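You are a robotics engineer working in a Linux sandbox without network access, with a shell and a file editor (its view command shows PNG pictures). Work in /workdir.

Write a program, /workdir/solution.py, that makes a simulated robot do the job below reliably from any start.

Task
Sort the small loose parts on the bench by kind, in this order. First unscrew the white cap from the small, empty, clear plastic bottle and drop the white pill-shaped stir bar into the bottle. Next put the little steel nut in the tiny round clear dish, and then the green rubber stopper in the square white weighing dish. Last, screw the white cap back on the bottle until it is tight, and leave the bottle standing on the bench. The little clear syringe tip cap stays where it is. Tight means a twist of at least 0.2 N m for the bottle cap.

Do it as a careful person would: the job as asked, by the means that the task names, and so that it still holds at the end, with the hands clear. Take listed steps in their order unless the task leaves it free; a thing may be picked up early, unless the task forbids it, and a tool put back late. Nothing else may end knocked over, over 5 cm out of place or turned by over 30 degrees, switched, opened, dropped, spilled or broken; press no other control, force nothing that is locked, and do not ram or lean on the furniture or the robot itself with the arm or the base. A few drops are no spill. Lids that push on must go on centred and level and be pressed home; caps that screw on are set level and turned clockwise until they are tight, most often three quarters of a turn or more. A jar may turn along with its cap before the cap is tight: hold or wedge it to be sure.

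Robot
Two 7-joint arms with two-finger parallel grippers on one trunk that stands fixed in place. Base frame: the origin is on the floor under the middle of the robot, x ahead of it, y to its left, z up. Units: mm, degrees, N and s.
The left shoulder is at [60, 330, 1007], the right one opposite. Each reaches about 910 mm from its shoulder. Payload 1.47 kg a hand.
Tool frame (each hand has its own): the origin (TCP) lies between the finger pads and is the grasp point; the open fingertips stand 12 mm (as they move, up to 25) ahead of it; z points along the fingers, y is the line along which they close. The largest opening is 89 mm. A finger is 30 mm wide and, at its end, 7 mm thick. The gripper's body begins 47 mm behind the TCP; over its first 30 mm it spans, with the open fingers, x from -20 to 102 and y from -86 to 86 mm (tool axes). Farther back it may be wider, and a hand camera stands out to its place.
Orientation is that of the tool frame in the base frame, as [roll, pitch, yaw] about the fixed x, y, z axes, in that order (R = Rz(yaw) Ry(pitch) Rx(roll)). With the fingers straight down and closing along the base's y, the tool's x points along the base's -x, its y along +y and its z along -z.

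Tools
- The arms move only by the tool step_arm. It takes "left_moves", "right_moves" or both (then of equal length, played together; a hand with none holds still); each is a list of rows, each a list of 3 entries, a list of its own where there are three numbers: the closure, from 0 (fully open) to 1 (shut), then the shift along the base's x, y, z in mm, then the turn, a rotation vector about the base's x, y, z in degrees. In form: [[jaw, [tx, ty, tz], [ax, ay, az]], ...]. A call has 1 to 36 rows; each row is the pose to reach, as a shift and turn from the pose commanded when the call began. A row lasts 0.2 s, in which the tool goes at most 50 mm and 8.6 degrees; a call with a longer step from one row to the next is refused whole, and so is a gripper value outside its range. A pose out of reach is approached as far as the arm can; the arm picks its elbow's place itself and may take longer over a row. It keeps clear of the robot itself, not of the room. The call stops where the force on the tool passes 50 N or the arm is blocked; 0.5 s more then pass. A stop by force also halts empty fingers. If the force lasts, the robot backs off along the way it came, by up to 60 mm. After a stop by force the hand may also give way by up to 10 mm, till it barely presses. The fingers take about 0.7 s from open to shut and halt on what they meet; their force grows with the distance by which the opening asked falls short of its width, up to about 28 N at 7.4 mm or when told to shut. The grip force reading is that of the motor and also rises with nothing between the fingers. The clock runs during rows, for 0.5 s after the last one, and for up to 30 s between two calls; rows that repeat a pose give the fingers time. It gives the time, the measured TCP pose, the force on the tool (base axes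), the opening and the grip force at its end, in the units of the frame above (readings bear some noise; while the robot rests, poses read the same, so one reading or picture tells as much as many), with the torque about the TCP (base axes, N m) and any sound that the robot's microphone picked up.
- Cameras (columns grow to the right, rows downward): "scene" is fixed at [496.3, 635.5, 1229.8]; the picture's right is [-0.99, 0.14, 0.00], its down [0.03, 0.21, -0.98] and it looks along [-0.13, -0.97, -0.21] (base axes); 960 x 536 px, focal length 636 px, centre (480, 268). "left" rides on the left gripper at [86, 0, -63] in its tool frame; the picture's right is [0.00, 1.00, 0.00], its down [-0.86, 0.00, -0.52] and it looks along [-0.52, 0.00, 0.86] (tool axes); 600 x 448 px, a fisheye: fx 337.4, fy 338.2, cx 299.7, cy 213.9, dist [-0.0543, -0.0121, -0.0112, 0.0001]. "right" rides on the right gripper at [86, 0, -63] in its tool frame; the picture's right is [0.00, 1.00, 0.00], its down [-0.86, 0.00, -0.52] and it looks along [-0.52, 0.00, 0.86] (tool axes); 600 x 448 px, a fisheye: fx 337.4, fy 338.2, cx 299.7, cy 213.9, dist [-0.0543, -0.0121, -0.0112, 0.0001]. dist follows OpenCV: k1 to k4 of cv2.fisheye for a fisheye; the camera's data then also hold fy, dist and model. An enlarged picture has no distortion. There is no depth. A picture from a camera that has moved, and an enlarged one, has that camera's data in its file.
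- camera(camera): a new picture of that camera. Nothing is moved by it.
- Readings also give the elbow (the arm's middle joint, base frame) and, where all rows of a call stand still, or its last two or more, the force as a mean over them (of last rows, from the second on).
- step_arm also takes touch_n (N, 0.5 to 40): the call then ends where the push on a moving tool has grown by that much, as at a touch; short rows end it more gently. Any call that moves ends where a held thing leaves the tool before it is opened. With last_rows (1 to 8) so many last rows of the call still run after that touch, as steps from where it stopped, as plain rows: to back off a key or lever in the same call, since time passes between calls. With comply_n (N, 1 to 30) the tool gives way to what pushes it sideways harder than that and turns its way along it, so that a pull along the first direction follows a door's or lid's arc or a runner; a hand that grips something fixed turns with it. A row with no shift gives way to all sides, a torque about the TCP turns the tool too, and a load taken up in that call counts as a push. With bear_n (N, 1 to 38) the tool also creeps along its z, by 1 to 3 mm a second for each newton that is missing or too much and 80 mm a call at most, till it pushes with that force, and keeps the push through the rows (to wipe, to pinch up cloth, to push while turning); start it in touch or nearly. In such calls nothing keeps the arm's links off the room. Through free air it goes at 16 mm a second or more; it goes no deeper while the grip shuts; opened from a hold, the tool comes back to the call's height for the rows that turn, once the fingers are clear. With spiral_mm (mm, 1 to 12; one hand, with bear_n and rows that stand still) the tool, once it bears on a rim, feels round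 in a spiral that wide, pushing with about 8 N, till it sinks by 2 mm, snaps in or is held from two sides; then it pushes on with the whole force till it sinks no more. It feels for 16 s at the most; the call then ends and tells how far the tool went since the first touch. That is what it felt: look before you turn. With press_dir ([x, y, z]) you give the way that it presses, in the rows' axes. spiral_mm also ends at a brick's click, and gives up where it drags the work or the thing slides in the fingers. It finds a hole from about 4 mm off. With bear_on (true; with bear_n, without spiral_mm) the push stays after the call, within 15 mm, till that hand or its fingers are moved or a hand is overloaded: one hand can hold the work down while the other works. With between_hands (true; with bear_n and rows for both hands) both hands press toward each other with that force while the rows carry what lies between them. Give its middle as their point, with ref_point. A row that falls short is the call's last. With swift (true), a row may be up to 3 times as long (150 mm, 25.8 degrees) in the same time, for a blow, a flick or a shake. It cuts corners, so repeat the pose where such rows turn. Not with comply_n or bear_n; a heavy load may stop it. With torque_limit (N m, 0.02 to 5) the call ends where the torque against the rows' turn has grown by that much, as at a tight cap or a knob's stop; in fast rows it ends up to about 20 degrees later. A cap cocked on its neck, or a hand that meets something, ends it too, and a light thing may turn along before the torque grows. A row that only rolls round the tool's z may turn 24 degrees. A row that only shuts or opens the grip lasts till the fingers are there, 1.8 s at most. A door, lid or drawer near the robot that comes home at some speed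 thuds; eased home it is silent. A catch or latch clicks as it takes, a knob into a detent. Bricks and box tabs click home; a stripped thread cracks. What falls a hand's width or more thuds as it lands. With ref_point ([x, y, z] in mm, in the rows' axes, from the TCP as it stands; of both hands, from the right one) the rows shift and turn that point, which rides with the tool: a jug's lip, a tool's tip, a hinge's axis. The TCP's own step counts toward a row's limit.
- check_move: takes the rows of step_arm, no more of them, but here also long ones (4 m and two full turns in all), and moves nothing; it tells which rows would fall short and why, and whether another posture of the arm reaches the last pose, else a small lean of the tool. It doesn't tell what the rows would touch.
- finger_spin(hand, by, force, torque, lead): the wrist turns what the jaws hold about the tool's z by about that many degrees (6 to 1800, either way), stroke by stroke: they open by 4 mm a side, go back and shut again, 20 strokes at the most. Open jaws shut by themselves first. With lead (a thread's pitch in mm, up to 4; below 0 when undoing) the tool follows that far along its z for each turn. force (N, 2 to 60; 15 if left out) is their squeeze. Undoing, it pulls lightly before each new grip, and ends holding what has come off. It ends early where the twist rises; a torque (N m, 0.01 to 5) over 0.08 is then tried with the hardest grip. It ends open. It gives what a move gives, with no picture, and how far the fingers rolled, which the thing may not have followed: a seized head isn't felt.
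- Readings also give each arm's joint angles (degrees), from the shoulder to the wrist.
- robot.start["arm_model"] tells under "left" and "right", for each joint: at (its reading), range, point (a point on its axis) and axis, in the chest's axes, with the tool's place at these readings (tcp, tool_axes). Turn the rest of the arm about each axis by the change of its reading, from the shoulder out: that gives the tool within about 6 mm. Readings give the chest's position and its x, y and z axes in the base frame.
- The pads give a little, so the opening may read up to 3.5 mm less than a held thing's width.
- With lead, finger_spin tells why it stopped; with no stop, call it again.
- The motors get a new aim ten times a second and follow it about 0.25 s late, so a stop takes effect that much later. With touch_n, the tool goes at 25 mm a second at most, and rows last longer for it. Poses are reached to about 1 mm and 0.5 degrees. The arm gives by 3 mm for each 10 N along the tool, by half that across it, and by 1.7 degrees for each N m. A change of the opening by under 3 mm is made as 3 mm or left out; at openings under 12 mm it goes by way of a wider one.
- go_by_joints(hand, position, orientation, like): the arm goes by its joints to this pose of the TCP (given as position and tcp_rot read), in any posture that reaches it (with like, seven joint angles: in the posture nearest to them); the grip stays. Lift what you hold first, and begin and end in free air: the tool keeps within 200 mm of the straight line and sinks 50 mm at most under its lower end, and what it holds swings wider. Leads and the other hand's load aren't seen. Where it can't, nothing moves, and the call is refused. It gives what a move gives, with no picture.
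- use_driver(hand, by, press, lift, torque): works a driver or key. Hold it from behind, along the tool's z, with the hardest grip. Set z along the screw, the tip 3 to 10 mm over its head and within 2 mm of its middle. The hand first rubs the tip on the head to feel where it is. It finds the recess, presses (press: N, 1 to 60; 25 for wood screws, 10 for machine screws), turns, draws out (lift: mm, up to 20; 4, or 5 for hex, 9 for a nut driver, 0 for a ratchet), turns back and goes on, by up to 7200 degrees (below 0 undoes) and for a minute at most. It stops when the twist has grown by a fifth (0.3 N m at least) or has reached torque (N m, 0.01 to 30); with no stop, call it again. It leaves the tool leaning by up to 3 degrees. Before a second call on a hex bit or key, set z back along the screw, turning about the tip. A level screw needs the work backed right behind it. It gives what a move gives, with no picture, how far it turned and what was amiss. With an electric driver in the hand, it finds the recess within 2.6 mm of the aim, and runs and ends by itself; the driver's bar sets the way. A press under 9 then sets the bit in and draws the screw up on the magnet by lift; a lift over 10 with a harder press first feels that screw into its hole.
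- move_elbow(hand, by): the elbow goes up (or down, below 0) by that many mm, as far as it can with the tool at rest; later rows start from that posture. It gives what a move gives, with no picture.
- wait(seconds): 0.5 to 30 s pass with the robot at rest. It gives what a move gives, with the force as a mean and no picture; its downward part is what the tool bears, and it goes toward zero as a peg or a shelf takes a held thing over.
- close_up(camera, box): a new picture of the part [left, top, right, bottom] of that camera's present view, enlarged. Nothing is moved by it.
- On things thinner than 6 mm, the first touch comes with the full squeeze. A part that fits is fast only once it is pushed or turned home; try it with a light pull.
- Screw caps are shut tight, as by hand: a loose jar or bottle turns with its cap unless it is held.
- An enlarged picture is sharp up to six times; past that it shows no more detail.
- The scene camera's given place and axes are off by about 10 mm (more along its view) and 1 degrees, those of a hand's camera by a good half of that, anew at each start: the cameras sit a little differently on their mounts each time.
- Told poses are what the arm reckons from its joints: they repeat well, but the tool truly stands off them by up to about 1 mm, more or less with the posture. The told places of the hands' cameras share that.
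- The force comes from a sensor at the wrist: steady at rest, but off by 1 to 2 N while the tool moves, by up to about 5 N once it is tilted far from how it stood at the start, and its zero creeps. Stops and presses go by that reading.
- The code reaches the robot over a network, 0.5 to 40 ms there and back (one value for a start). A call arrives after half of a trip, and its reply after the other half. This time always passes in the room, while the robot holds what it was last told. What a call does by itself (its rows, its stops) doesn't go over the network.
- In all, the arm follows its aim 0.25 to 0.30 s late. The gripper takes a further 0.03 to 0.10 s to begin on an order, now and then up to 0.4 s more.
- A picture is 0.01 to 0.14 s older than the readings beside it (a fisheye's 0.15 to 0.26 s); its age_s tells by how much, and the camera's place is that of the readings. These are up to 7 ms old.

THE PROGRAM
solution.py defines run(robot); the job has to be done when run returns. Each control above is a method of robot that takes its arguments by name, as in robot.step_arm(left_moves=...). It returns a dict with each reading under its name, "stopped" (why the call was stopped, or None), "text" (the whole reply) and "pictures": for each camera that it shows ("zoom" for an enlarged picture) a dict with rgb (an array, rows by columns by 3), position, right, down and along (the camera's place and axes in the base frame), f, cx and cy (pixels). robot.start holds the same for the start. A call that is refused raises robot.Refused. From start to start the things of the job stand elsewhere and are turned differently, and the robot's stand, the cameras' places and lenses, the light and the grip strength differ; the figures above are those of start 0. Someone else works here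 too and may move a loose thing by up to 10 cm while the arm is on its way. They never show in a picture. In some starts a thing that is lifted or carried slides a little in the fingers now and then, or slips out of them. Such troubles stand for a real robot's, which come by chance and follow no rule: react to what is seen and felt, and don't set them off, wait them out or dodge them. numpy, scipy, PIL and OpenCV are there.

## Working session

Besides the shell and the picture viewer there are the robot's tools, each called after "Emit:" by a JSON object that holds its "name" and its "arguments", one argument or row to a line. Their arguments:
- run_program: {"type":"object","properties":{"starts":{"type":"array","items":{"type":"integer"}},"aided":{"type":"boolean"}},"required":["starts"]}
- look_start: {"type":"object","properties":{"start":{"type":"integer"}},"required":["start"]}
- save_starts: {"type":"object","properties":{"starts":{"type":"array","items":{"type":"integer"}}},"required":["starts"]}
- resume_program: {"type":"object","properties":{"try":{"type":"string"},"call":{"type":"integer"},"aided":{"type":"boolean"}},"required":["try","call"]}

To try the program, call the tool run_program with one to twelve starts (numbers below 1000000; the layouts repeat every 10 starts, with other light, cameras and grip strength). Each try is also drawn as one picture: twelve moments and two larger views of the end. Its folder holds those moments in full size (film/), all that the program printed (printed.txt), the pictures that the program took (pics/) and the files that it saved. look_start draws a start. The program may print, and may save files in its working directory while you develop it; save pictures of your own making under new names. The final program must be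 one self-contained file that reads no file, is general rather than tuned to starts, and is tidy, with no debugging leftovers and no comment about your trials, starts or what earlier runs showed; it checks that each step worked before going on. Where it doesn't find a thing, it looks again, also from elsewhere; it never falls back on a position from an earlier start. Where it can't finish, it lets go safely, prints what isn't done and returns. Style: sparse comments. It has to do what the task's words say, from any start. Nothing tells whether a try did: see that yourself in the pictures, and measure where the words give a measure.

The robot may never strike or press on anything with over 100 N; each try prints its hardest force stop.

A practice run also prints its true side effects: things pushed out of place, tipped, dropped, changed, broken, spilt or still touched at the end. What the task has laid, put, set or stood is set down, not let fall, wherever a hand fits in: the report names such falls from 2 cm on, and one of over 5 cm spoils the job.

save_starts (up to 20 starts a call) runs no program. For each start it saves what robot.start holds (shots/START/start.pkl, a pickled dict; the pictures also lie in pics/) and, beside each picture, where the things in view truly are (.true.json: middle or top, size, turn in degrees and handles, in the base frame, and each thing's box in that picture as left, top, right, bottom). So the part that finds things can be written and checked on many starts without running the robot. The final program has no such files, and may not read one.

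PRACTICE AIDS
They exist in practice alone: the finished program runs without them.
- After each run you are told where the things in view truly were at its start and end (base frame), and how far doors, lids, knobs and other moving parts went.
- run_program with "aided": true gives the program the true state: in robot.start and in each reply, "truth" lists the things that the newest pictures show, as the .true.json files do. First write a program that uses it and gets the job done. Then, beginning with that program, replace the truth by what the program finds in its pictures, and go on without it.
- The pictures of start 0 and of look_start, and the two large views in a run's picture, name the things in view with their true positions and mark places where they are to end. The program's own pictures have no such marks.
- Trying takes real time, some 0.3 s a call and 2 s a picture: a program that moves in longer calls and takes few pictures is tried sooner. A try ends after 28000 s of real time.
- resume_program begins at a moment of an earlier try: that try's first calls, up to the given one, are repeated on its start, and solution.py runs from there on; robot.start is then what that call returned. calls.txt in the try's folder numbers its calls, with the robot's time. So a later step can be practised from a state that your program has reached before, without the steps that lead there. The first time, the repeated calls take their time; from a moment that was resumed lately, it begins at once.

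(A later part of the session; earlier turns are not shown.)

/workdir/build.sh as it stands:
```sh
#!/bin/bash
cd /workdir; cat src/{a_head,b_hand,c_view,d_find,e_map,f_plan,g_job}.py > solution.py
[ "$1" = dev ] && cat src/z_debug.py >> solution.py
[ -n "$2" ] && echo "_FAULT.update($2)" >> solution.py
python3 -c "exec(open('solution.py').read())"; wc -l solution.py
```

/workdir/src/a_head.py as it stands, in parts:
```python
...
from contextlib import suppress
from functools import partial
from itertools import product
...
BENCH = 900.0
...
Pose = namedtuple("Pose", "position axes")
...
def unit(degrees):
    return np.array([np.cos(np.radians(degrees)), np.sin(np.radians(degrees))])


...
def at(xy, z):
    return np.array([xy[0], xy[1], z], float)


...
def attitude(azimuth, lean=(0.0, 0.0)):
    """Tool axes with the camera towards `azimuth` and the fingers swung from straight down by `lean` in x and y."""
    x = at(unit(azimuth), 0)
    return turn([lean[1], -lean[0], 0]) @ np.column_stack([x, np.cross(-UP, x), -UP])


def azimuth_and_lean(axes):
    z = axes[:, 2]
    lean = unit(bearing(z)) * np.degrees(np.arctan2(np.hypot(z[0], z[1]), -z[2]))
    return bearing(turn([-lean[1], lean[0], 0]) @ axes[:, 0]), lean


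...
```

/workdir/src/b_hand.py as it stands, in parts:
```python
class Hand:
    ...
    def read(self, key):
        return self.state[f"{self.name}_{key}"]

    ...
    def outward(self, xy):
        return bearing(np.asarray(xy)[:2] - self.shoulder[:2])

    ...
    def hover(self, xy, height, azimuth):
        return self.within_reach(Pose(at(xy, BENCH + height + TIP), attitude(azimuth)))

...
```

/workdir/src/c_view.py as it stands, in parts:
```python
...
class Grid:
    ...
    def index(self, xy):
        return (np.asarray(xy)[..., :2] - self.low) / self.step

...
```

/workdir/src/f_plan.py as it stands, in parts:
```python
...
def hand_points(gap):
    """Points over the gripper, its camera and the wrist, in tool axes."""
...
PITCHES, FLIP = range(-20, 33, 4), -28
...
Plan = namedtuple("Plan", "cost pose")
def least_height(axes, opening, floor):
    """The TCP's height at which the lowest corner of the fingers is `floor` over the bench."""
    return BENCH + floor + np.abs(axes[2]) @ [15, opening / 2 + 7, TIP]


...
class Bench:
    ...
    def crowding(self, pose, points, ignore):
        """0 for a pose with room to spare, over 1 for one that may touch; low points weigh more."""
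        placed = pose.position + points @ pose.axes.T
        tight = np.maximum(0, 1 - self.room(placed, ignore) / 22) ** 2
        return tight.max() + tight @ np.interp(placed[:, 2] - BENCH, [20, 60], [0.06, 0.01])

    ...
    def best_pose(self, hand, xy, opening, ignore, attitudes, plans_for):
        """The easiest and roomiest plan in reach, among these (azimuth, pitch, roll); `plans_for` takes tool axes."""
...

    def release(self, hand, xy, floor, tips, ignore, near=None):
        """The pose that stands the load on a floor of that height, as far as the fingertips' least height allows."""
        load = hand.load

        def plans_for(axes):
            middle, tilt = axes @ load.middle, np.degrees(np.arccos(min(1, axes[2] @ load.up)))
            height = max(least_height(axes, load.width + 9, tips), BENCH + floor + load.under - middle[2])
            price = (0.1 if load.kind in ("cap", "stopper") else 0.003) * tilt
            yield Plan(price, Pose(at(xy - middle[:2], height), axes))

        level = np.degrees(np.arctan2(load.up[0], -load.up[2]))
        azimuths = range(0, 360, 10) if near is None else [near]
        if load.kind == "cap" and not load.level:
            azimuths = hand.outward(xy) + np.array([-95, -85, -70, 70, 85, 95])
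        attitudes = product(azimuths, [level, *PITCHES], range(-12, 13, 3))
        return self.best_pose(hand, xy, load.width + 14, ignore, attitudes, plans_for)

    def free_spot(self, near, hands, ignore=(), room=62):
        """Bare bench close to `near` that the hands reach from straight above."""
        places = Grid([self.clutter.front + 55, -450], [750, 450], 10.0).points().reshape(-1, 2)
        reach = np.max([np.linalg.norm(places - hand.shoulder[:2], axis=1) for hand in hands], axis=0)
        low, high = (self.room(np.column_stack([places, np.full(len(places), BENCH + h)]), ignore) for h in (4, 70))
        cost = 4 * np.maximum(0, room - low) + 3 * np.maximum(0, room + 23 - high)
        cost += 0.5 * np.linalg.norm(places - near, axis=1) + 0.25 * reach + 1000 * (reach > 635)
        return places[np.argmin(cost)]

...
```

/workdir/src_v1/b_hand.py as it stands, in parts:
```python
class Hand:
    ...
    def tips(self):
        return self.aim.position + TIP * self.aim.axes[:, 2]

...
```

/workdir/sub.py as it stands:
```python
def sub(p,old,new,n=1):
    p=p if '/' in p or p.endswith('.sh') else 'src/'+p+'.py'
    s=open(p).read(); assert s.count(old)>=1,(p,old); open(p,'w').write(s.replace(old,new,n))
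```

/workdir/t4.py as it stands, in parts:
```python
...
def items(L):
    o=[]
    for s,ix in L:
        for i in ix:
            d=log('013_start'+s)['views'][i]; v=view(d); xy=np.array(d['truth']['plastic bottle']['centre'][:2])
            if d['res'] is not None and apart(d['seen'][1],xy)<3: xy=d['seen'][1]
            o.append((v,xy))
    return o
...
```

```bash
cd /workdir && python3 - <<'EOF'
from sub import sub
sub('f_plan','''        load = hand.load

        def plans_for(axes):''','''        load = hand.load
        righting = load.kind == "cap" and not load.level

        def plans_for(axes):''')
sub('f_plan','''            yield Plan(price, Pose(at(xy - middle[:2], height), axes))
''','''            if righting:
                price += next_flip[round(azimuth_and_lean(axes)[0] - outward)]
            yield Plan(price, Pose(at(xy - middle[:2], height), axes))
''')
EOF
python3 - <<'EOF'
import re
p='/workdir/src/f_plan.py'; s=open(p).read()
a=s.index('    def release('); b=s.index('    def free_spot(')
s=s[:a]+'''    def release(self, hand, xy, floor, tips, ignore, near=None):
        """The pose that stands the load on a floor of that height, as far as the fingertips' least height allows."""
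        load = hand.load

        def plans_for(axes):
            middle, tilt = axes @ load.middle, np.degrees(np.arccos(min(1, axes[2] @ load.up)))
            height = max(least_height(axes, load.width + 9, tips), BENCH + floor + load.under - middle[2])
            price = (0.1 if load.kind in ("cap", "stopper") else 0.003) * tilt
            yield Plan(price, Pose(at(xy - middle[:2], height), axes))

        def next_flip(azimuth):
            pose = Pose(at(xy + 12 * unit(azimuth), BENCH + 31), attitude(azimuth, FLIP * unit(azimuth)))
            return self.crowding(pose, hand_points(50), ignore)

        level = np.degrees(np.arctan2(load.up[0], -load.up[2]))
        azimuths = range(0, 360, 10) if near is None else [near]
        if load.kind == "cap" and not load.level:
            costs = {azimuth: next_flip(azimuth) for azimuth in hand.outward(xy) + np.array([-95, -85, -70, 70, 85, 95])}
            azimuths = [azimuth for azimuth, cost in costs.items() if cost < min(costs.values()) + 0.2]
        attitudes = product(azimuths, [level, *PITCHES], range(-12, 13, 3))
        return self.best_pose(hand, xy, load.width + 14, ignore, attitudes, plans_for)

'''+s[b:]
open(p,'w').write(s)
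EOF
python3 - <<'EOF'
from sub import sub
sub('g_job','for _ in range(6):\n            hand = self.carrier','for _ in range(8):\n            hand = self.carrier')
EOF
./build.sh dev; awk 'length($0)>120 {print FILENAME": "FNR": "$0}' src/[a-g]*.py
```

```text
1444 solution.py
src/d_find.py: 180:                     cv2.fillConvexPoly(drawn, cv2.convexHull(np.rint(8 * outline[:, ::-1]).astype(np.int32)), 1, shift=3)
src/f_plan.py: 166:             costs = {azimuth: next_flip(azimuth) for azimuth in hand.outward(xy) + np.array([-95, -85, -70, 70, 85, 95])}
src/g_job.py: 134:         return [hand.hover(tips, height, azimuth) for tips, azimuth in stations if tips[2] < BENCH + height - 5] + [goal]
```

```bash
cd /workdir && python3 - <<'EOF'
p='/workdir/src/f_plan.py'; s=open(p).read()
a=s.index('    def release('); b=s.index('    def free_spot(')
s=s[:a]+'''    def release(self, hand, xy, floor, tips, ignore, near=None):
        """The pose that stands the load on a floor of that height, as far as the fingertips' least height allows."""
        load = hand.load
        righting = load.kind == "cap" and not load.level

        @cache
        def next_flip(azimuth):
            pose = Pose(at(xy + 12 * unit(azimuth), BENCH + 31), attitude(azimuth, FLIP * unit(azimuth)))
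            return self.crowding(pose, hand_points(50), ignore)

        def plans_for(axes):
            middle, tilt = axes @ load.middle, np.degrees(np.arccos(min(1, axes[2] @ load.up)))
            height = max(least_height(axes, load.width + 9, tips), BENCH + floor + load.under - middle[2])
            price = (0.1 if load.kind in ("cap", "stopper") else 0.003) * tilt
            if righting:
                price += 0.5 * next_flip(round(azimuth_and_lean(axes)[0]))
            yield Plan(price, Pose(at(xy - middle[:2], height), axes))

        level = np.degrees(np.arctan2(load.up[0], -load.up[2]))
        azimuths = range(0, 360, 10) if near is None else [near]
        if righting:
            azimuths = hand.outward(xy) + np.array([-95, -85, -70, 70, 85, 95])
        attitudes = product(azimuths, [level, *PITCHES], range(-12, 13, 3))
        return self.best_pose(hand, xy, load.width + 14, ignore, attitudes, plans_for)

'''+s[b:]
open(p,'w').write(s)
from sub import sub
sub('a_head','from functools import partial','from functools import cache, partial')
sub('d_find','''                    cv2.fillConvexPoly(drawn, cv2.convexHull(np.rint(8 * outline[:, ::-1]).astype(np.int32)), 1, shift=3)
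''','''                    hull = cv2.convexHull(np.rint(8 * outline[:, ::-1]).astype(np.int32))
                    cv2.fillConvexPoly(drawn, hull, 1, shift=3)
''')
sub('g_job','''        return [hand.hover(tips, height, azimuth) for tips, azimuth in stations if tips[2] < BENCH + height - 5] + [goal]
''','''        over = [hand.hover(tips, height, azimuth) for tips, azimuth in stations if tips[2] < BENCH + height - 5]
        return over + [goal]
''')
EOF
./build.sh dev; awk 'length($0)>120 {print FILENAME": "FNR": "$0}' src/[a-g]*.py; rm -rf src_v3; cp -r src src_v3
```

```text
1449 solution.py
```

Emit:
{"name": "run_program", "arguments": {
  "starts": [230,231,232,233,234,235,236,237,238,239]
}}

```text
start 230: the program ran to its end; ended at 336 s after 196 calls; force stops 0; side effects: none; picture: runs/032_start230/film.png
truly, at the start (base frame, mm): plastic bottle middle [449.0, -271.0, 954.0], turned 160.0 degrees; magnetic stir bar middle [540.0, -90.0, 904.0], turned -4.0 degrees; steel nut middle [561.0, 76.0, 902.0], turned 168.0 degrees; small clear dish middle [500.0, 31.0, 903.0], turned -115.0 degrees; rubber stopper middle [597.0, -102.0, 918.0], turned 109.0 degrees; weighing dish middle [511.0, -171.0, 913.0], turned -82.0 degrees; bottle cap middle [449.0, -271.0, 1002.0], turned 160.0 degrees; syringe tip cap middle [540.0, 128.0, 908.0], turned -90.0 degrees; tube cap middle [491.0, 310.0, 993.0], turned -110.0 degrees
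truly, at the end (base frame, mm): plastic bottle middle [450.0, -272.0, 954.0], turned 160.0 degrees; magnetic stir bar middle [444.0, -273.0, 913.0], turned -77.0 degrees; steel nut middle [500.0, 30.0, 906.0], turned 166.0 degrees; small clear dish middle [500.0, 31.0, 903.0], turned -115.0 degrees; rubber stopper middle [511.0, -170.0, 922.0], turned 109.0 degrees; weighing dish middle [511.0, -171.0, 913.0], turned -82.0 degrees; tube cap middle [491.0, 310.0, 993.0], turned -110.0 degrees; sample tube middle [491.0, 310.0, 948.0], turned -110.0 degrees; glass beaker middle [558.0, 363.0, 945.0], turned -115.0 degrees; bottle cap middle [450.0, -272.0, 1002.0], turned -124.0 degrees; tweezers arm middle [465.0, -580.0, 905.0], turned to -0.0 degrees (shut 0.0, open 3.0); tweezers middle [465.0, -588.0, 901.0], turned -92.0 degrees; syringe tip cap middle [540.0, 128.0, 908.0], turned -90.0 degrees; measuring cup middle [692.0, 505.0, 919.0], turned -90.0 degrees; space key middle [631.0, -570.0, 918.0], slid to -0.0 (shut 0.0, open 1.0); z key middle [648.0, -485.0, 918.0], slid to -0.0 (shut 0.0, open 1.0)
truly, parts that move: tweezers arm turns from 0 (shut) to 3 (open) degrees: -0 at the start, -0 to -0 on the way, -0 at the end; rate key slides from 0 (shut) to 2 (open) mm: -0 at the start, -0 to -0 on the way, -0 at the end; volume key slides from 0 (shut) to 2 (open) mm: -0 at the start, -0 to -0 on the way, -0 at the end; stop key slides from 0 (shut) to 2 (open) mm: -0 at the start, -0 to -0 on the way, -0 at the end; run key slides from 0 (shut) to 2 (open) mm: -0 at the start, -0 to -0 on the way, -0 at the end; microtube lid turns from 0 (shut) to 130 (open) degrees: -0 at the start, -0 to -0 on the way, -0 at the end; microtube lid turns from 0 (shut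) to 130 (open) degrees: -0 at the start, -0 to -0 on the way, -0 at the end; microtube lid turns from 0 (shut) to 130 (open) degrees: -0 at the start, -0 to -0 on the way, -0 at the end
All done.

start 231: the program ran to its end; ended at 339 s after 197 calls; force stops 0; side effects: tube front tipped; tube front was pushed out of place; picture: runs/032_start231/film.png
truly, at the start (base frame, mm): plastic bottle middle [591.0, -176.0, 954.0], turned -67.0 degrees; magnetic stir bar middle [492.0, 177.0, 904.0], turned -110.0 degrees; steel nut middle [476.0, 334.0, 902.0], turned -66.0 degrees; small clear dish middle [489.0, -194.0, 903.0], turned 52.0 degrees; rubber stopper middle [477.0, -118.0, 918.0], turned 153.0 degrees; weighing dish middle [514.0, -293.0, 913.0], turned 99.0 degrees; tube cap middle [491.0, 260.0, 993.0], turned -110.0 degrees; sample tube middle [491.0, 260.0, 948.0], turned -110.0 degrees; syringe tip cap middle [540.0, 78.0, 908.0], turned -90.0 degrees; bottle cap middle [591.0, -176.0, 1002.0], turned -67.0 degrees; run key middle [664.0, 171.0, 945.0], slid to -0.0 (shut 0.0, open 2.0); glass beaker middle [558.0, 313.0, 945.0], turned -115.0 degrees; stop key middle [664.0, 195.0, 945.0], slid to -0.0 (shut 0.0, open 2.0); volume key middle [664.0, 219.0, 945.0], slid to -0.0 (shut 0.0, open 2.0); pump power switch middle [700.0, 58.0, 932.0], turned to 12.0 degrees (shut -12.0, open 12.0); rate key middle [664.0, 243.0, 945.0], slid to -0.0 (shut 0.0, open 2.0)
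truly, at the end (base frame, mm): plastic bottle middle [593.0, -177.0, 954.0], turned -68.0 degrees; magnetic stir bar middle [607.0, -174.0, 908.0], turned -173.0 degrees; steel nut middle [489.0, -195.0, 906.0], turned 36.0 degrees; small clear dish middle [489.0, -194.0, 903.0], turned 52.0 degrees; rubber stopper middle [514.0, -293.0, 922.0], turned 153.0 degrees; weighing dish middle [514.0, -293.0, 913.0], turned 99.0 degrees; glass beaker middle [558.0, 313.0, 945.0], turned -115.0 degrees; sample tube middle [516.0, 206.0, 916.0], turned -167.0 degrees; tweezers arm middle [465.0, -630.0, 905.0], turned to -0.0 degrees (shut 0.0, open 3.0); tweezers middle [465.0, -638.0, 901.0], turned -93.0 degrees; tube cap middle [526.0, 162.0, 918.0], turned -167.0 degrees; rate key middle [664.0, 243.0, 945.0], slid to -0.0 (shut 0.0, open 2.0); measuring cup middle [692.0, 455.0, 919.0], turned -90.0 degrees; volume key middle [664.0, 219.0, 945.0], slid to -0.0 (shut 0.0, open 2.0); stop key middle [664.0, 195.0, 945.0], slid to -0.0 (shut 0.0, open 2.0); z key middle [648.0, -535.0, 918.0], slid to -0.0 (shut 0.0, open 1.0)
truly, parts that move: run key slides from 0 (shut) to 2 (open) mm: -0 at the start, -0 to -0 on the way, -0 at the end; stop key slides from 0 (shut) to 2 (open) mm: -0 at the start, -0 to -0 on the way, -0 at the end; volume key slides from 0 (shut) to 2 (open) mm: -0 at the start, -0 to -0 on the way, -0 at the end; pump power switch turns from -12 (shut) to 12 (open) degrees: 12 at the start, 12 to 12 on the way, 12 at the end; rate key slides from 0 (shut) to 2 (open) mm: -0 at the start, -0 to -0 on the way, -0 at the end; tweezers arm turns from 0 (shut) to 3 (open) degrees: -0 at the start, -0 to -0 on the way, -0 at the end; z key slides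 from 0 (shut) to 1 (open) mm: -0 at the start, -0 to -0 on the way, -0 at the end; microtube lid turns from 0 (shut) to 130 (open) degrees: -0 at the start, -0 to -0 on the way, -0 at the end
All done.

start 232: the program ran to its end; ended at 331 s after 198 calls; force stops 0; side effects: none; picture: runs/032_start232/film.png
truly, at the start (base frame, mm): plastic bottle middle [604.0, -112.0, 954.0], turned -5.0 degrees; magnetic stir bar middle [439.0, 166.0, 904.0], turned 100.0 degrees; steel nut middle [418.0, 68.0, 902.0], turned -178.0 degrees; small clear dish middle [575.0, 42.0, 903.0], turned 86.0 degrees; rubber stopper middle [574.0, -21.0, 918.0], turned 108.0 degrees; weighing dish middle [581.0, -223.0, 913.0], turned 13.0 degrees; bottle cap middle [604.0, -112.0, 1002.0], turned -5.0 degrees; tube cap middle [491.0, 310.0, 993.0], turned -110.0 degrees; microtube middle [712.0, -198.0, 989.0], turned -12.0 degrees; microtube middle [713.0, -218.0, 989.0], turned -5.0 degrees; microtube middle [715.0, -238.0, 989.0], turned 2.0 degrees; microtube middle [729.0, -197.0, 989.0], turned 9.0 degrees; sample tube middle [491.0, 310.0, 948.0], turned -110.0 degrees; microtube middle [730.0, -217.0, 989.0], turned 16.0 degrees; microtube middle [746.0, -196.0, 989.0], turned 0.0 degrees
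truly, at the end (base frame, mm): plastic bottle middle [605.0, -110.0, 954.0], turned -4.0 degrees; magnetic stir bar middle [590.0, -107.0, 908.0], turned 140.0 degrees; steel nut middle [576.0, 41.0, 906.0], turned 175.0 degrees; small clear dish middle [575.0, 42.0, 903.0], turned 86.0 degrees; rubber stopper middle [580.0, -225.0, 922.0], turned 128.0 degrees; weighing dish middle [581.0, -223.0, 913.0], turned 13.0 degrees; tube cap middle [491.0, 310.0, 993.0], turned -110.0 degrees; sample tube middle [491.0, 310.0, 948.0], turned -110.0 degrees; glass beaker middle [558.0, 363.0, 945.0], turned -115.0 degrees; tweezers arm middle [465.0, -580.0, 905.0], turned to -0.0 degrees (shut 0.0, open 3.0); tweezers middle [465.0, -588.0, 901.0], turned -93.0 degrees; rate key middle [664.0, 293.0, 945.0], slid to -0.0 (shut 0.0, open 2.0); volume key middle [664.0, 269.0, 945.0], slid to -0.0 (shut 0.0, open 2.0); stop key middle [664.0, 245.0, 945.0], slid to -0.0 (shut 0.0, open 2.0); run key middle [664.0, 221.0, 945.0], slid to -0.0 (shut 0.0, open 2.0); syringe tip cap middle [540.0, 128.0, 908.0], turned -90.0 degrees
truly, parts that move: tweezers arm turns from 0 (shut) to 3 (open) degrees: -0 at the start, -0 to -0 on the way, -0 at the end; rate key slides from 0 (shut) to 2 (open) mm: -0 at the start, -0 to -0 on the way, -0 at the end; volume key slides from 0 (shut) to 2 (open) mm: -0 at the start, -0 to -0 on the way, -0 at the end; stop key slides from 0 (shut) to 2 (open) mm: -0 at the start, -0 to -0 on the way, -0 at the end; run key slides from 0 (shut) to 2 (open) mm: -0 at the start, -0 to -0 on the way, -0 at the end; microtube lid turns from 0 (shut) to 130 (open) degrees: -0 at the start, -0 to -0 on the way, -0 at the end; microtube lid turns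 from 0 (shut) to 130 (open) degrees: -0 at the start, -0 to -0 on the way, -0 at the end; microtube lid turns from 0 (shut) to 130 (open) degrees: -0 at the start, -0 to -0 on the way, -0 at the end
All done.

start 233: the program ran to its end; ended at 325 s after 194 calls; force stops 0; side effects: none; picture: runs/032_start233/film.png
truly, at the start (base frame, mm): plastic bottle middle [480.0, -59.0, 954.0], turned 93.0 degrees; magnetic stir bar middle [534.0, 220.0, 904.0], turned 160.0 degrees; steel nut middle [536.0, 408.0, 902.0], turned 62.0 degrees; small clear dish middle [656.0, -34.0, 903.0], turned -123.0 degrees; rubber stopper middle [542.0, 12.0, 918.0], turned -29.0 degrees; weighing dish middle [568.0, -172.0, 913.0], turned 92.0 degrees; bottle cap middle [480.0, -59.0, 1002.0], turned 93.0 degrees; tube cap middle [541.0, 310.0, 993.0], turned -110.0 degrees
truly, at the end (base frame, mm): plastic bottle middle [479.0, -59.0, 954.0], turned 92.0 degrees; steel nut middle [656.0, -35.0, 906.0], turned -166.0 degrees; small clear dish middle [656.0, -34.0, 903.0], turned -123.0 degrees; rubber stopper middle [567.0, -172.0, 922.0], turned -29.0 degrees; weighing dish middle [568.0, -172.0, 913.0], turned 92.0 degrees; tube cap middle [541.0, 310.0, 993.0], turned -110.0 degrees; sample tube middle [541.0, 310.0, 948.0], turned -110.0 degrees; glass beaker middle [608.0, 363.0, 945.0], turned -115.0 degrees; tweezers arm middle [515.0, -580.0, 905.0], turned to -0.0 degrees (shut 0.0, open 3.0); tweezers middle [515.0, -588.0, 901.0], turned -93.0 degrees; rate key middle [714.0, 293.0, 945.0], slid to -0.0 (shut 0.0, open 2.0); volume key middle [714.0, 269.0, 945.0], slid to -0.0 (shut 0.0, open 2.0); stop key middle [714.0,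 245.0, 945.0], slid to -0.0 (shut 0.0, open 2.0); syringe tip cap middle [590.0, 128.0, 908.0], turned -90.0 degrees; run key middle [714.0, 221.0, 945.0], slid to -0.0 (shut 0.0, open 2.0); space key middle [681.0, -570.0, 918.0], slid to -0.0 (shut 0.0, open 1.0)
truly, parts that move: tweezers arm turns from 0 (shut) to 3 (open) degrees: -0 at the start, -0 to -0 on the way, -0 at the end; rate key slides from 0 (shut) to 2 (open) mm: -0 at the start, -0 to -0 on the way, -0 at the end; volume key slides from 0 (shut) to 2 (open) mm: -0 at the start, -0 to -0 on the way, -0 at the end; stop key slides from 0 (shut) to 2 (open) mm: -0 at the start, -0 to -0 on the way, -0 at the end; run key slides from 0 (shut) to 2 (open) mm: -0 at the start, -0 to -0 on the way, -0 at the end; microtube lid turns from 0 (shut) to 130 (open) degrees: -0 at the start, -0 to -0 on the way, -0 at the end; microtube lid turns from 0 (shut) to 130 (open) degrees: -0 at the start, -0 to -0 on the way, -0 at the end; microtube lid turns from 0 (shut) to 130 (open) degrees: -0 at the start, -0 to -0 on the way, -0 at the end
All done.

start 234: the program ran to its end; ended at 477 s after 285 calls; force stops 0; side effects: none; picture: runs/032_start234/film.png
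truly, at the start (base frame, mm): plastic bottle middle [548.0, -162.0, 954.0], turned -68.0 degrees; magnetic stir bar middle [722.0, 56.0, 904.0], turned -78.0 degrees; steel nut middle [532.0, 54.0, 902.0], turned 54.0 degrees; small clear dish middle [599.0, 64.0, 903.0], turned -92.0 degrees; rubber stopper middle [510.0, 128.0, 918.0], turned 144.0 degrees; weighing dish middle [686.0, -73.0, 913.0], turned 37.0 degrees; bottle cap middle [548.0, -162.0, 1002.0], turned -68.0 degrees
truly, at the end (base frame, mm): plastic bottle middle [549.0, -159.0, 954.0], turned -65.0 degrees; magnetic stir bar middle [542.0, -144.0, 913.0], turned -85.0 degrees; steel nut middle [598.0, 63.0, 906.0], turned 39.0 degrees; small clear dish middle [599.0, 64.0, 903.0], turned -92.0 degrees; rubber stopper middle [684.0, -73.0, 922.0], turned -176.0 degrees; weighing dish middle [686.0, -73.0, 913.0], turned 37.0 degrees; tube cap middle [541.0, 360.0, 993.0], turned -110.0 degrees; sample tube middle [541.0, 360.0, 948.0], turned -110.0 degrees; glass beaker middle [608.0, 413.0, 945.0], turned -115.0 degrees; tweezers arm middle [515.0, -530.0, 905.0], turned to -0.0 degrees (shut 0.0, open 3.0); tweezers middle [515.0, -538.0, 901.0], turned -93.0 degrees; syringe tip cap middle [590.0, 178.0, 908.0], turned -90.0 degrees; rate key middle [714.0, 343.0, 945.0], slid to -0.0 (shut 0.0, open 2.0); volume key middle [714.0, 319.0, 945.0], slid to -0.0 (shut 0.0, open 2.0); stop key middle [714.0, 295.0, 945.0], slid to -0.0 (shut 0.0, open 2.0); run key middle [714.0, 271.0, 945.0], slid to -0.0 (shut 0.0, open 2.0)
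truly, parts that move: tweezers arm turns from 0 (shut) to 3 (open) degrees: -0 at the start, -0 to -0 on the way, -0 at the end; rate key slides from 0 (shut) to 2 (open) mm: -0 at the start, -0 to -0 on the way, -0 at the end; volume key slides from 0 (shut) to 2 (open) mm: -0 at the start, -0 to -0 on the way, -0 at the end; stop key slides from 0 (shut) to 2 (open) mm: -0 at the start, -0 to -0 on the way, -0 at the end; run key slides from 0 (shut) to 2 (open) mm: -0 at the start, -0 to -0 on the way, -0 at the end; microtube lid turns from 0 (shut) to 130 (open) degrees: -0 at the start, -0 to -0 on the way, -0 at the end; microtube lid turns from 0 (shut) to 130 (open) degrees: -0 at the start, -0 to -0 on the way, -0 at the end; microtube lid turns from 0 (shut) to 130 (open) degrees: -0 at the start, -0 to -0 on the way, -0 at the end
Could not drop the stir bar into the bottle: the bar is nowhere to be seen.
Not done: drop the stir bar into the bottle.

start 235: the program ran to its end; ended at 316 s after 193 calls; force stops 0; side effects: none; picture: runs/032_start235/film.png
truly, at the start (base frame, mm): plastic bottle middle [635.0, -88.0, 954.0], turned 116.0 degrees; magnetic stir bar middle [527.0, 165.0, 904.0], turned 48.0 degrees; steel nut middle [482.0, 245.0, 902.0], turned 57.0 degrees; small clear dish middle [506.0, -11.0, 903.0], turned -82.0 degrees; rubber stopper middle [497.0, -193.0, 918.0], turned 61.0 degrees; weighing dish middle [493.0, -360.0, 913.0], turned -104.0 degrees; bottle cap middle [635.0, -88.0, 1002.0], turned 116.0 degrees; tube cap middle [541.0, 310.0, 993.0], turned -110.0 degrees; syringe tip cap middle [590.0, 128.0, 908.0], turned -90.0 degrees; sample tube middle [541.0, 310.0, 948.0], turned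 -110.0 degrees
truly, at the end (base frame, mm): plastic bottle middle [636.0, -90.0, 954.0], turned 115.0 degrees; magnetic stir bar middle [646.0, -100.0, 908.0], turned -20.0 degrees; steel nut middle [506.0, -11.0, 906.0], turned 55.0 degrees; small clear dish middle [506.0, -11.0, 903.0], turned -82.0 degrees; rubber stopper middle [494.0, -361.0, 922.0], turned 61.0 degrees; weighing dish middle [493.0, -360.0, 913.0], turned -104.0 degrees; tube cap middle [541.0, 310.0, 993.0], turned -110.0 degrees; sample tube middle [541.0, 310.0, 948.0], turned -110.0 degrees; glass beaker middle [608.0, 363.0, 945.0], turned -115.0 degrees; tweezers arm middle [515.0, -580.0, 905.0], turned to -0.0 degrees (shut 0.0, open 3.0); tweezers middle [515.0, -588.0, 901.0], turned -93.0 degrees; rate key middle [714.0, 293.0, 945.0], slid to -0.0 (shut 0.0, open 2.0); volume key middle [714.0, 269.0, 945.0], slid to -0.0 (shut 0.0, open 2.0); stop key middle [714.0, 245.0, 945.0], slid to -0.0 (shut 0.0, open 2.0); syringe tip cap middle [590.0, 128.0, 908.0], turned -90.0 degrees; run key middle [714.0, 221.0, 945.0], slid to -0.0 (shut 0.0, open 2.0)
truly, parts that move: tweezers arm turns from 0 (shut) to 3 (open) degrees: -0 at the start, -0 to -0 on the way, -0 at the end; rate key slides from 0 (shut) to 2 (open) mm: -0 at the start, -0 to -0 on the way, -0 at the end; volume key slides from 0 (shut) to 2 (open) mm: -0 at the start, -0 to -0 on the way, -0 at the end; stop key slides from 0 (shut) to 2 (open) mm: -0 at the start, -0 to -0 on the way, -0 at the end; run key slides from 0 (shut) to 2 (open) mm: -0 at the start, -0 to -0 on the way, -0 at the end; microtube lid turns from 0 (shut) to 130 (open) degrees: -0 at the start, -0 to -0 on the way, -0 at the end;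 microtube lid turns from 0 (shut) to 130 (open) degrees: -0 at the start, -0 to -0 on the way, -0 at the end; microtube lid turns from 0 (shut) to 130 (open) degrees: -0 at the start, -0 to -0 on the way, -0 at the end
All done.

start 236: the program ran to its end; ended at 327 s after 193 calls; force stops 0; side effects: none; picture: runs/032_start236/film.png
truly, at the start (base frame, mm): plastic bottle middle [553.0, -168.0, 954.0], turned 103.0 degrees; magnetic stir bar middle [649.0, 78.0, 904.0], turned 109.0 degrees; steel nut middle [527.0, 176.0, 902.0], turned -176.0 degrees; small clear dish middle [671.0, -99.0, 903.0], turned 75.0 degrees; rubber stopper middle [505.0, 9.0, 918.0], turned 150.0 degrees; weighing dish middle [558.0, -294.0, 913.0], turned -127.0 degrees; bottle cap middle [553.0, -168.0, 1002.0], turned 103.0 degrees; tube cap middle [541.0, 310.0, 993.0], turned -110.0 degrees; syringe tip cap middle [590.0, 128.0, 908.0], turned -90.0 degrees; sample tube middle [541.0, 310.0, 948.0], turned -110.0 degrees; run key middle [714.0, 221.0, 945.0], slid to -0.0 (shut 0.0, open 2.0); glass beaker middle [608.0, 363.0, 945.0], turned -115.0 degrees; stop key middle [714.0, 245.0, 945.0], slid to -0.0 (shut 0.0, open 2.0)
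truly, at the end (base frame, mm): plastic bottle middle [551.0, -166.0, 954.0], turned 103.0 degrees; magnetic stir bar middle [543.0, -155.0, 908.0], turned 144.0 degrees; steel nut middle [670.0, -98.0, 906.0], turned 171.0 degrees; small clear dish middle [671.0, -99.0, 903.0], turned 75.0 degrees; rubber stopper middle [557.0, -294.0, 922.0], turned 150.0 degrees; weighing dish middle [558.0, -294.0, 913.0], turned -127.0 degrees; tube cap middle [541.0, 310.0, 993.0], turned -110.0 degrees; sample tube middle [541.0, 310.0, 948.0], turned -110.0 degrees; glass beaker middle [608.0, 363.0, 945.0], turned -115.0 degrees; tweezers arm middle [515.0, -580.0, 905.0], turned to -0.0 degrees (shut 0.0, open 3.0); tweezers middle [515.0, -588.0, 901.0], turned -93.0 degrees; rate key middle [714.0, 293.0, 945.0], slid to -0.0 (shut 0.0, open 2.0); volume key middle [714.0, 269.0, 945.0], slid to -0.0 (shut 0.0, open 2.0); syringe tip cap middle [590.0, 128.0, 908.0], turned -90.0 degrees; stop key middle [714.0, 245.0, 945.0], slid to -0.0 (shut 0.0, open 2.0); run key middle [714.0, 221.0, 945.0], slid to -0.0 (shut 0.0, open 2.0)
truly, parts that move: run key slides from 0 (shut) to 2 (open) mm: -0 at the start, -0 to -0 on the way, -0 at the end; stop key slides from 0 (shut) to 2 (open) mm: -0 at the start, -0 to -0 on the way, -0 at the end; tweezers arm turns from 0 (shut) to 3 (open) degrees: -0 at the start, -0 to -0 on the way, -0 at the end; rate key slides from 0 (shut) to 2 (open) mm: -0 at the start, -0 to -0 on the way, -0 at the end; volume key slides from 0 (shut) to 2 (open) mm: -0 at the start, -0 to -0 on the way, -0 at the end; microtube lid turns from 0 (shut) to 130 (open) degrees: -0 at the start, -0 to -0 on the way, -0 at the end; microtube lid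 turns from 0 (shut) to 130 (open) degrees: -0 at the start, -0 to -0 on the way, -0 at the end; microtube lid turns from 0 (shut) to 130 (open) degrees: -0 at the start, -0 to -0 on the way, -0 at the end
All done.

start 237: the program ran to its end; ended at 305 s after 190 calls; force stops 0; side effects: none; picture: runs/032_start237/film.png
truly, at the start (base frame, mm): plastic bottle middle [479.0, -129.0, 954.0], turned -168.0 degrees; magnetic stir bar middle [561.0, 181.0, 904.0], turned -129.0 degrees; steel nut middle [494.0, 98.0, 902.0], turned 111.0 degrees; small clear dish middle [523.0, -32.0, 903.0], turned -56.0 degrees; rubber stopper middle [536.0, 42.0, 918.0], turned 129.0 degrees; weighing dish middle [675.0, -142.0, 913.0], turned 106.0 degrees; bottle cap middle [479.0, -129.0, 1002.0], turned -168.0 degrees; tube cap middle [541.0, 310.0, 993.0], turned -110.0 degrees; sample tube middle [541.0, 310.0, 948.0], turned -110.0 degrees; syringe tip cap middle [590.0, 128.0, 908.0], turned -90.0 degrees; glass beaker middle [608.0, 363.0, 945.0], turned -115.0 degrees; run key middle [714.0, 221.0, 945.0], slid to -0.0 (shut 0.0, open 2.0); stop key middle [714.0, 245.0, 945.0], slid to -0.0 (shut 0.0, open 2.0)
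truly, at the end (base frame, mm): plastic bottle middle [480.0, -127.0, 954.0], turned -168.0 degrees; magnetic stir bar middle [473.0, -120.0, 908.0], turned 154.0 degrees; steel nut middle [521.0, -33.0, 906.0], turned 101.0 degrees; small clear dish middle [523.0, -32.0, 903.0], turned -56.0 degrees; rubber stopper middle [674.0, -141.0, 922.0], turned 159.0 degrees; weighing dish middle [675.0, -142.0, 913.0], turned 106.0 degrees; tube cap middle [541.0, 310.0, 993.0], turned -110.0 degrees; sample tube middle [541.0, 310.0, 948.0], turned -110.0 degrees; glass beaker middle [608.0, 363.0, 945.0], turned -115.0 degrees; tweezers arm middle [515.0, -580.0, 905.0], turned to -0.0 degrees (shut 0.0, open 3.0); tweezers middle [515.0, -588.0, 901.0], turned -93.0 degrees; rate key middle [714.0, 293.0, 945.0], slid to -0.0 (shut 0.0, open 2.0); volume key middle [714.0, 269.0, 945.0], slid to -0.0 (shut 0.0, open 2.0); stop key middle [714.0, 245.0, 945.0], slid to -0.0 (shut 0.0, open 2.0); syringe tip cap middle [590.0, 128.0, 908.0], turned -90.0 degrees; run key middle [714.0, 221.0, 945.0], slid to -0.0 (shut 0.0, open 2.0)
truly, parts that move: run key slides from 0 (shut) to 2 (open) mm: -0 at the start, -0 to -0 on the way, -0 at the end; stop key slides from 0 (shut) to 2 (open) mm: -0 at the start, -0 to -0 on the way, -0 at the end; tweezers arm turns from 0 (shut) to 3 (open) degrees: -0 at the start, -0 to -0 on the way, -0 at the end; rate key slides from 0 (shut) to 2 (open) mm: -0 at the start, -0 to -0 on the way, -0 at the end; volume key slides from 0 (shut) to 2 (open) mm: -0 at the start, -0 to -0 on the way, -0 at the end; microtube lid turns from 0 (shut) to 130 (open) degrees: -0 at the start, -0 to -0 on the way, -0 at the end; microtube lid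 turns from 0 (shut) to 130 (open) degrees: -0 at the start, -0 to -0 on the way, -0 at the end; microtube lid turns from 0 (shut) to 130 (open) degrees: -0 at the start, -0 to -0 on the way, -0 at the end
All done.

start 238: the program ran to its end; ended at 328 s after 199 calls; force stops 0; side effects: none; picture: runs/032_start238/film.png
truly, at the start (base frame, mm): plastic bottle middle [494.0, -125.0, 954.0], turned -171.0 degrees; magnetic stir bar middle [489.0, 150.0, 904.0], turned -12.0 degrees; steel nut middle [615.0, 392.0, 902.0], turned -58.0 degrees; small clear dish middle [612.0, 7.0, 903.0], turned -160.0 degrees; rubber stopper middle [646.0, -52.0, 918.0], turned 114.0 degrees; weighing dish middle [510.0, -271.0, 913.0], turned 60.0 degrees; bottle cap middle [494.0, -125.0, 1002.0], turned -171.0 degrees; tube cap middle [541.0, 260.0, 993.0], turned -110.0 degrees; sample tube middle [541.0, 260.0, 948.0], turned -110.0 degrees
truly, at the end (base frame, mm): plastic bottle middle [494.0, -127.0, 954.0], turned -173.0 degrees; steel nut middle [611.0, 7.0, 906.0], turned -138.0 degrees; small clear dish middle [612.0, 7.0, 903.0], turned -160.0 degrees; rubber stopper middle [509.0, -271.0, 922.0], turned 105.0 degrees; weighing dish middle [510.0, -271.0, 913.0], turned 60.0 degrees; tube cap middle [541.0, 260.0, 993.0], turned -110.0 degrees; sample tube middle [541.0, 260.0, 948.0], turned -110.0 degrees; glass beaker middle [608.0, 313.0, 945.0], turned -115.0 degrees; tweezers arm middle [515.0, -630.0, 905.0], turned to -0.0 degrees (shut 0.0, open 3.0); tweezers middle [515.0, -638.0, 901.0], turned -93.0 degrees; rate key middle [714.0, 243.0, 945.0], slid to -0.0 (shut 0.0, open 2.0); volume key middle [714.0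, 219.0, 945.0], slid to -0.0 (shut 0.0, open 2.0); stop key middle [714.0, 195.0, 945.0], slid to -0.0 (shut 0.0, open 2.0); bottle cap middle [494.0, -127.0, 1002.0], turned -169.0 degrees
truly, parts that move: tweezers arm turns from 0 (shut) to 3 (open) degrees: -0 at the start, -0 to -0 on the way, -0 at the end; rate key slides from 0 (shut) to 2 (open) mm: -0 at the start, -0 to -0 on the way, -0 at the end; volume key slides from 0 (shut) to 2 (open) mm: -0 at the start, -0 to -0 on the way, -0 at the end; stop key slides from 0 (shut) to 2 (open) mm: -0 at the start, -0 to -0 on the way, -0 at the end; run key slides from 0 (shut) to 2 (open) mm: -0 at the start, -0 to -0 on the way, -0 at the end; microtube lid turns from 0 (shut) to 130 (open) degrees: -0 at the start, -0 to -0 on the way, -0 at the end; microtube lid turns from 0 (shut) to 130 (open) degrees: -0 at the start, -0 to -0 on the way, -0 at the end; microtube lid turns from 0 (shut) to 130 (open) degrees: -0 at the start, -0 to -0 on the way, -0 at the end
All done.

start 239: the program ran to its end; ended at 341 s after 195 calls; force stops 0; side effects: none; picture: runs/032_start239/film.png
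truly, at the start (base frame, mm): plastic bottle middle [434.0, -252.0, 954.0], turned 175.0 degrees; magnetic stir bar middle [581.0, -19.0, 904.0], turned -152.0 degrees; small clear dish middle [537.0, 93.0, 903.0], turned -115.0 degrees; rubber stopper middle [444.0, 26.0, 918.0], turned -32.0 degrees; weighing dish middle [587.0, -199.0, 913.0], turned 97.0 degrees; bottle cap middle [434.0, -252.0, 1002.0], turned 175.0 degrees; tube cap middle [491.0, 360.0, 993.0], turned -110.0 degrees; syringe tip cap middle [540.0, 178.0, 908.0], turned -90.0 degrees; sample tube middle [491.0, 360.0, 948.0], turned -110.0 degrees
truly, at the end (base frame, mm): plastic bottle middle [436.0, -251.0, 954.0], turned 174.0 degrees; magnetic stir bar middle [420.0, -255.0, 908.0], turned 14.0 degrees; steel nut middle [539.0, 95.0, 906.0], turned -167.0 degrees; small clear dish middle [537.0, 93.0, 903.0], turned -115.0 degrees; rubber stopper middle [587.0, -200.0, 922.0], turned -32.0 degrees; weighing dish middle [587.0, -199.0, 913.0], turned 97.0 degrees; tube cap middle [491.0, 360.0, 993.0], turned -110.0 degrees; sample tube middle [491.0, 360.0, 948.0], turned -110.0 degrees; glass beaker middle [558.0, 413.0, 945.0], turned -115.0 degrees; tweezers arm middle [465.0, -530.0, 905.0], turned to -0.0 degrees (shut 0.0, open 3.0); tweezers middle [465.0, -538.0, 901.0], turned -93.0 degrees; bottle cap middle [436.0, -251.0, 1002.0], turned -85.0 degrees; rate key middle [664.0, 343.0, 945.0], slid to -0.0 (shut 0.0, open 2.0); volume key middle [664.0, 319.0, 945.0], slid to -0.0 (shut 0.0, open 2.0); stop key middle [664.0, 295.0, 945.0], slid to -0.0 (shut 0.0, open 2.0); syringe tip cap middle [540.0, 178.0, 908.0], turned -90.0 degrees
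truly, parts that move: tweezers arm turns from 0 (shut) to 3 (open) degrees: -0 at the start, -0 to -0 on the way, -0 at the end; rate key slides from 0 (shut) to 2 (open) mm: -0 at the start, -0 to -0 on the way, -0 at the end; volume key slides from 0 (shut) to 2 (open) mm: -0 at the start, -0 to -0 on the way, -0 at the end; stop key slides from 0 (shut) to 2 (open) mm: -0 at the start, -0 to -0 on the way, -0 at the end; run key slides from 0 (shut) to 2 (open) mm: -0 at the start, -0 to -0 on the way, -0 at the end; microtube lid turns from 0 (shut) to 130 (open) degrees: -0 at the start, -0 to -0 on the way, -0 at the end; microtube lid turns from 0 (shut) to 130 (open) degrees: -0 at the start, -0 to -0 on the way, -0 at the end; microtube lid turns from 0 (shut) to 130 (open) degrees: -0 at the start, -0 to -0 on the way, -0 at the end
All done.
```

```bash
cd /workdir && python3 dg.py 032 | cut -c1-160 | head -70
```

```text
== 032_start230 calls 196 capped bottle.48 bar.50 bottle.34 nut.59 dish.50 stopper.66 tray.69 cap.51
   155 over_bottle() force [2.3, -7.9, 5.1]
== 032_start231 calls 197 capped bottle.42 bar.69 bottle.30 nut.60 dish.59 stopper.68 tray.64 cap.51
== 032_start232 calls 198 capped bottle.44 bar.64 bottle.34 nut.37 dish.47 stopper.65 tray.62 cap.50
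== 032_start233 calls 193 capped bottle.42 bar.61 bottle.35 nut.51 dish.58 stopper.69 tray.69 cap.52
== 032_start234 calls 285 capped bottle.50 bar.58 bottle.37 nut.61 dish.70 stopper.69 tray.79 cap.57
   80 !!! unchanged
  #18 sight(r,bar) half 60 -> NONE
  #19 sight(r,bar) half 190 -> NONE
  #20 sight(r,bar) half 150 -> NONE
  #21 sight(r,bar) half 150 -> NONE
  #22 sight(l,bar) half 60 -> NONE
  #23 sight(r,bar) half 60 -> NONE
  #24 sight(r,bar) half 60 -> NONE
  #31 sight(l,bar) half 60 -> NONE
  #32 sight(r,bar) half 60 -> NONE
  #33 sight(r,bar) half 60 -> NONE
  #34 sight(r,bar) half 60 -> NONE
  #51 sight(r,bar) half 60 -> NONE
  #52 sight(r,bar) half 60 -> NONE
   ... 2 more
== 032_start235 calls 193 capped bottle.45 bar.56 bottle.36 nut.54 dish.67 stopper.68 tray.69 cap.46
== 032_start236 calls 193 capped bottle.49 bar.52 bottle.37 nut.58 dish.63 stopper.68 tray.64 cap.46
== 032_start237 calls 190 capped bottle.46 bar.66 bottle.34 nut.60 dish.55 stopper.69 tray.67 cap.51
== 032_start238 calls 199 capped bottle.49 bar.57 bottle.34 nut.36 dish.48 stopper.67 tray.65 cap.56
== 032_start239 calls 195 capped bottle.49 bar.47 bottle.30 nut.41 dish.51 stopper.69 tray.62 cap.44
```

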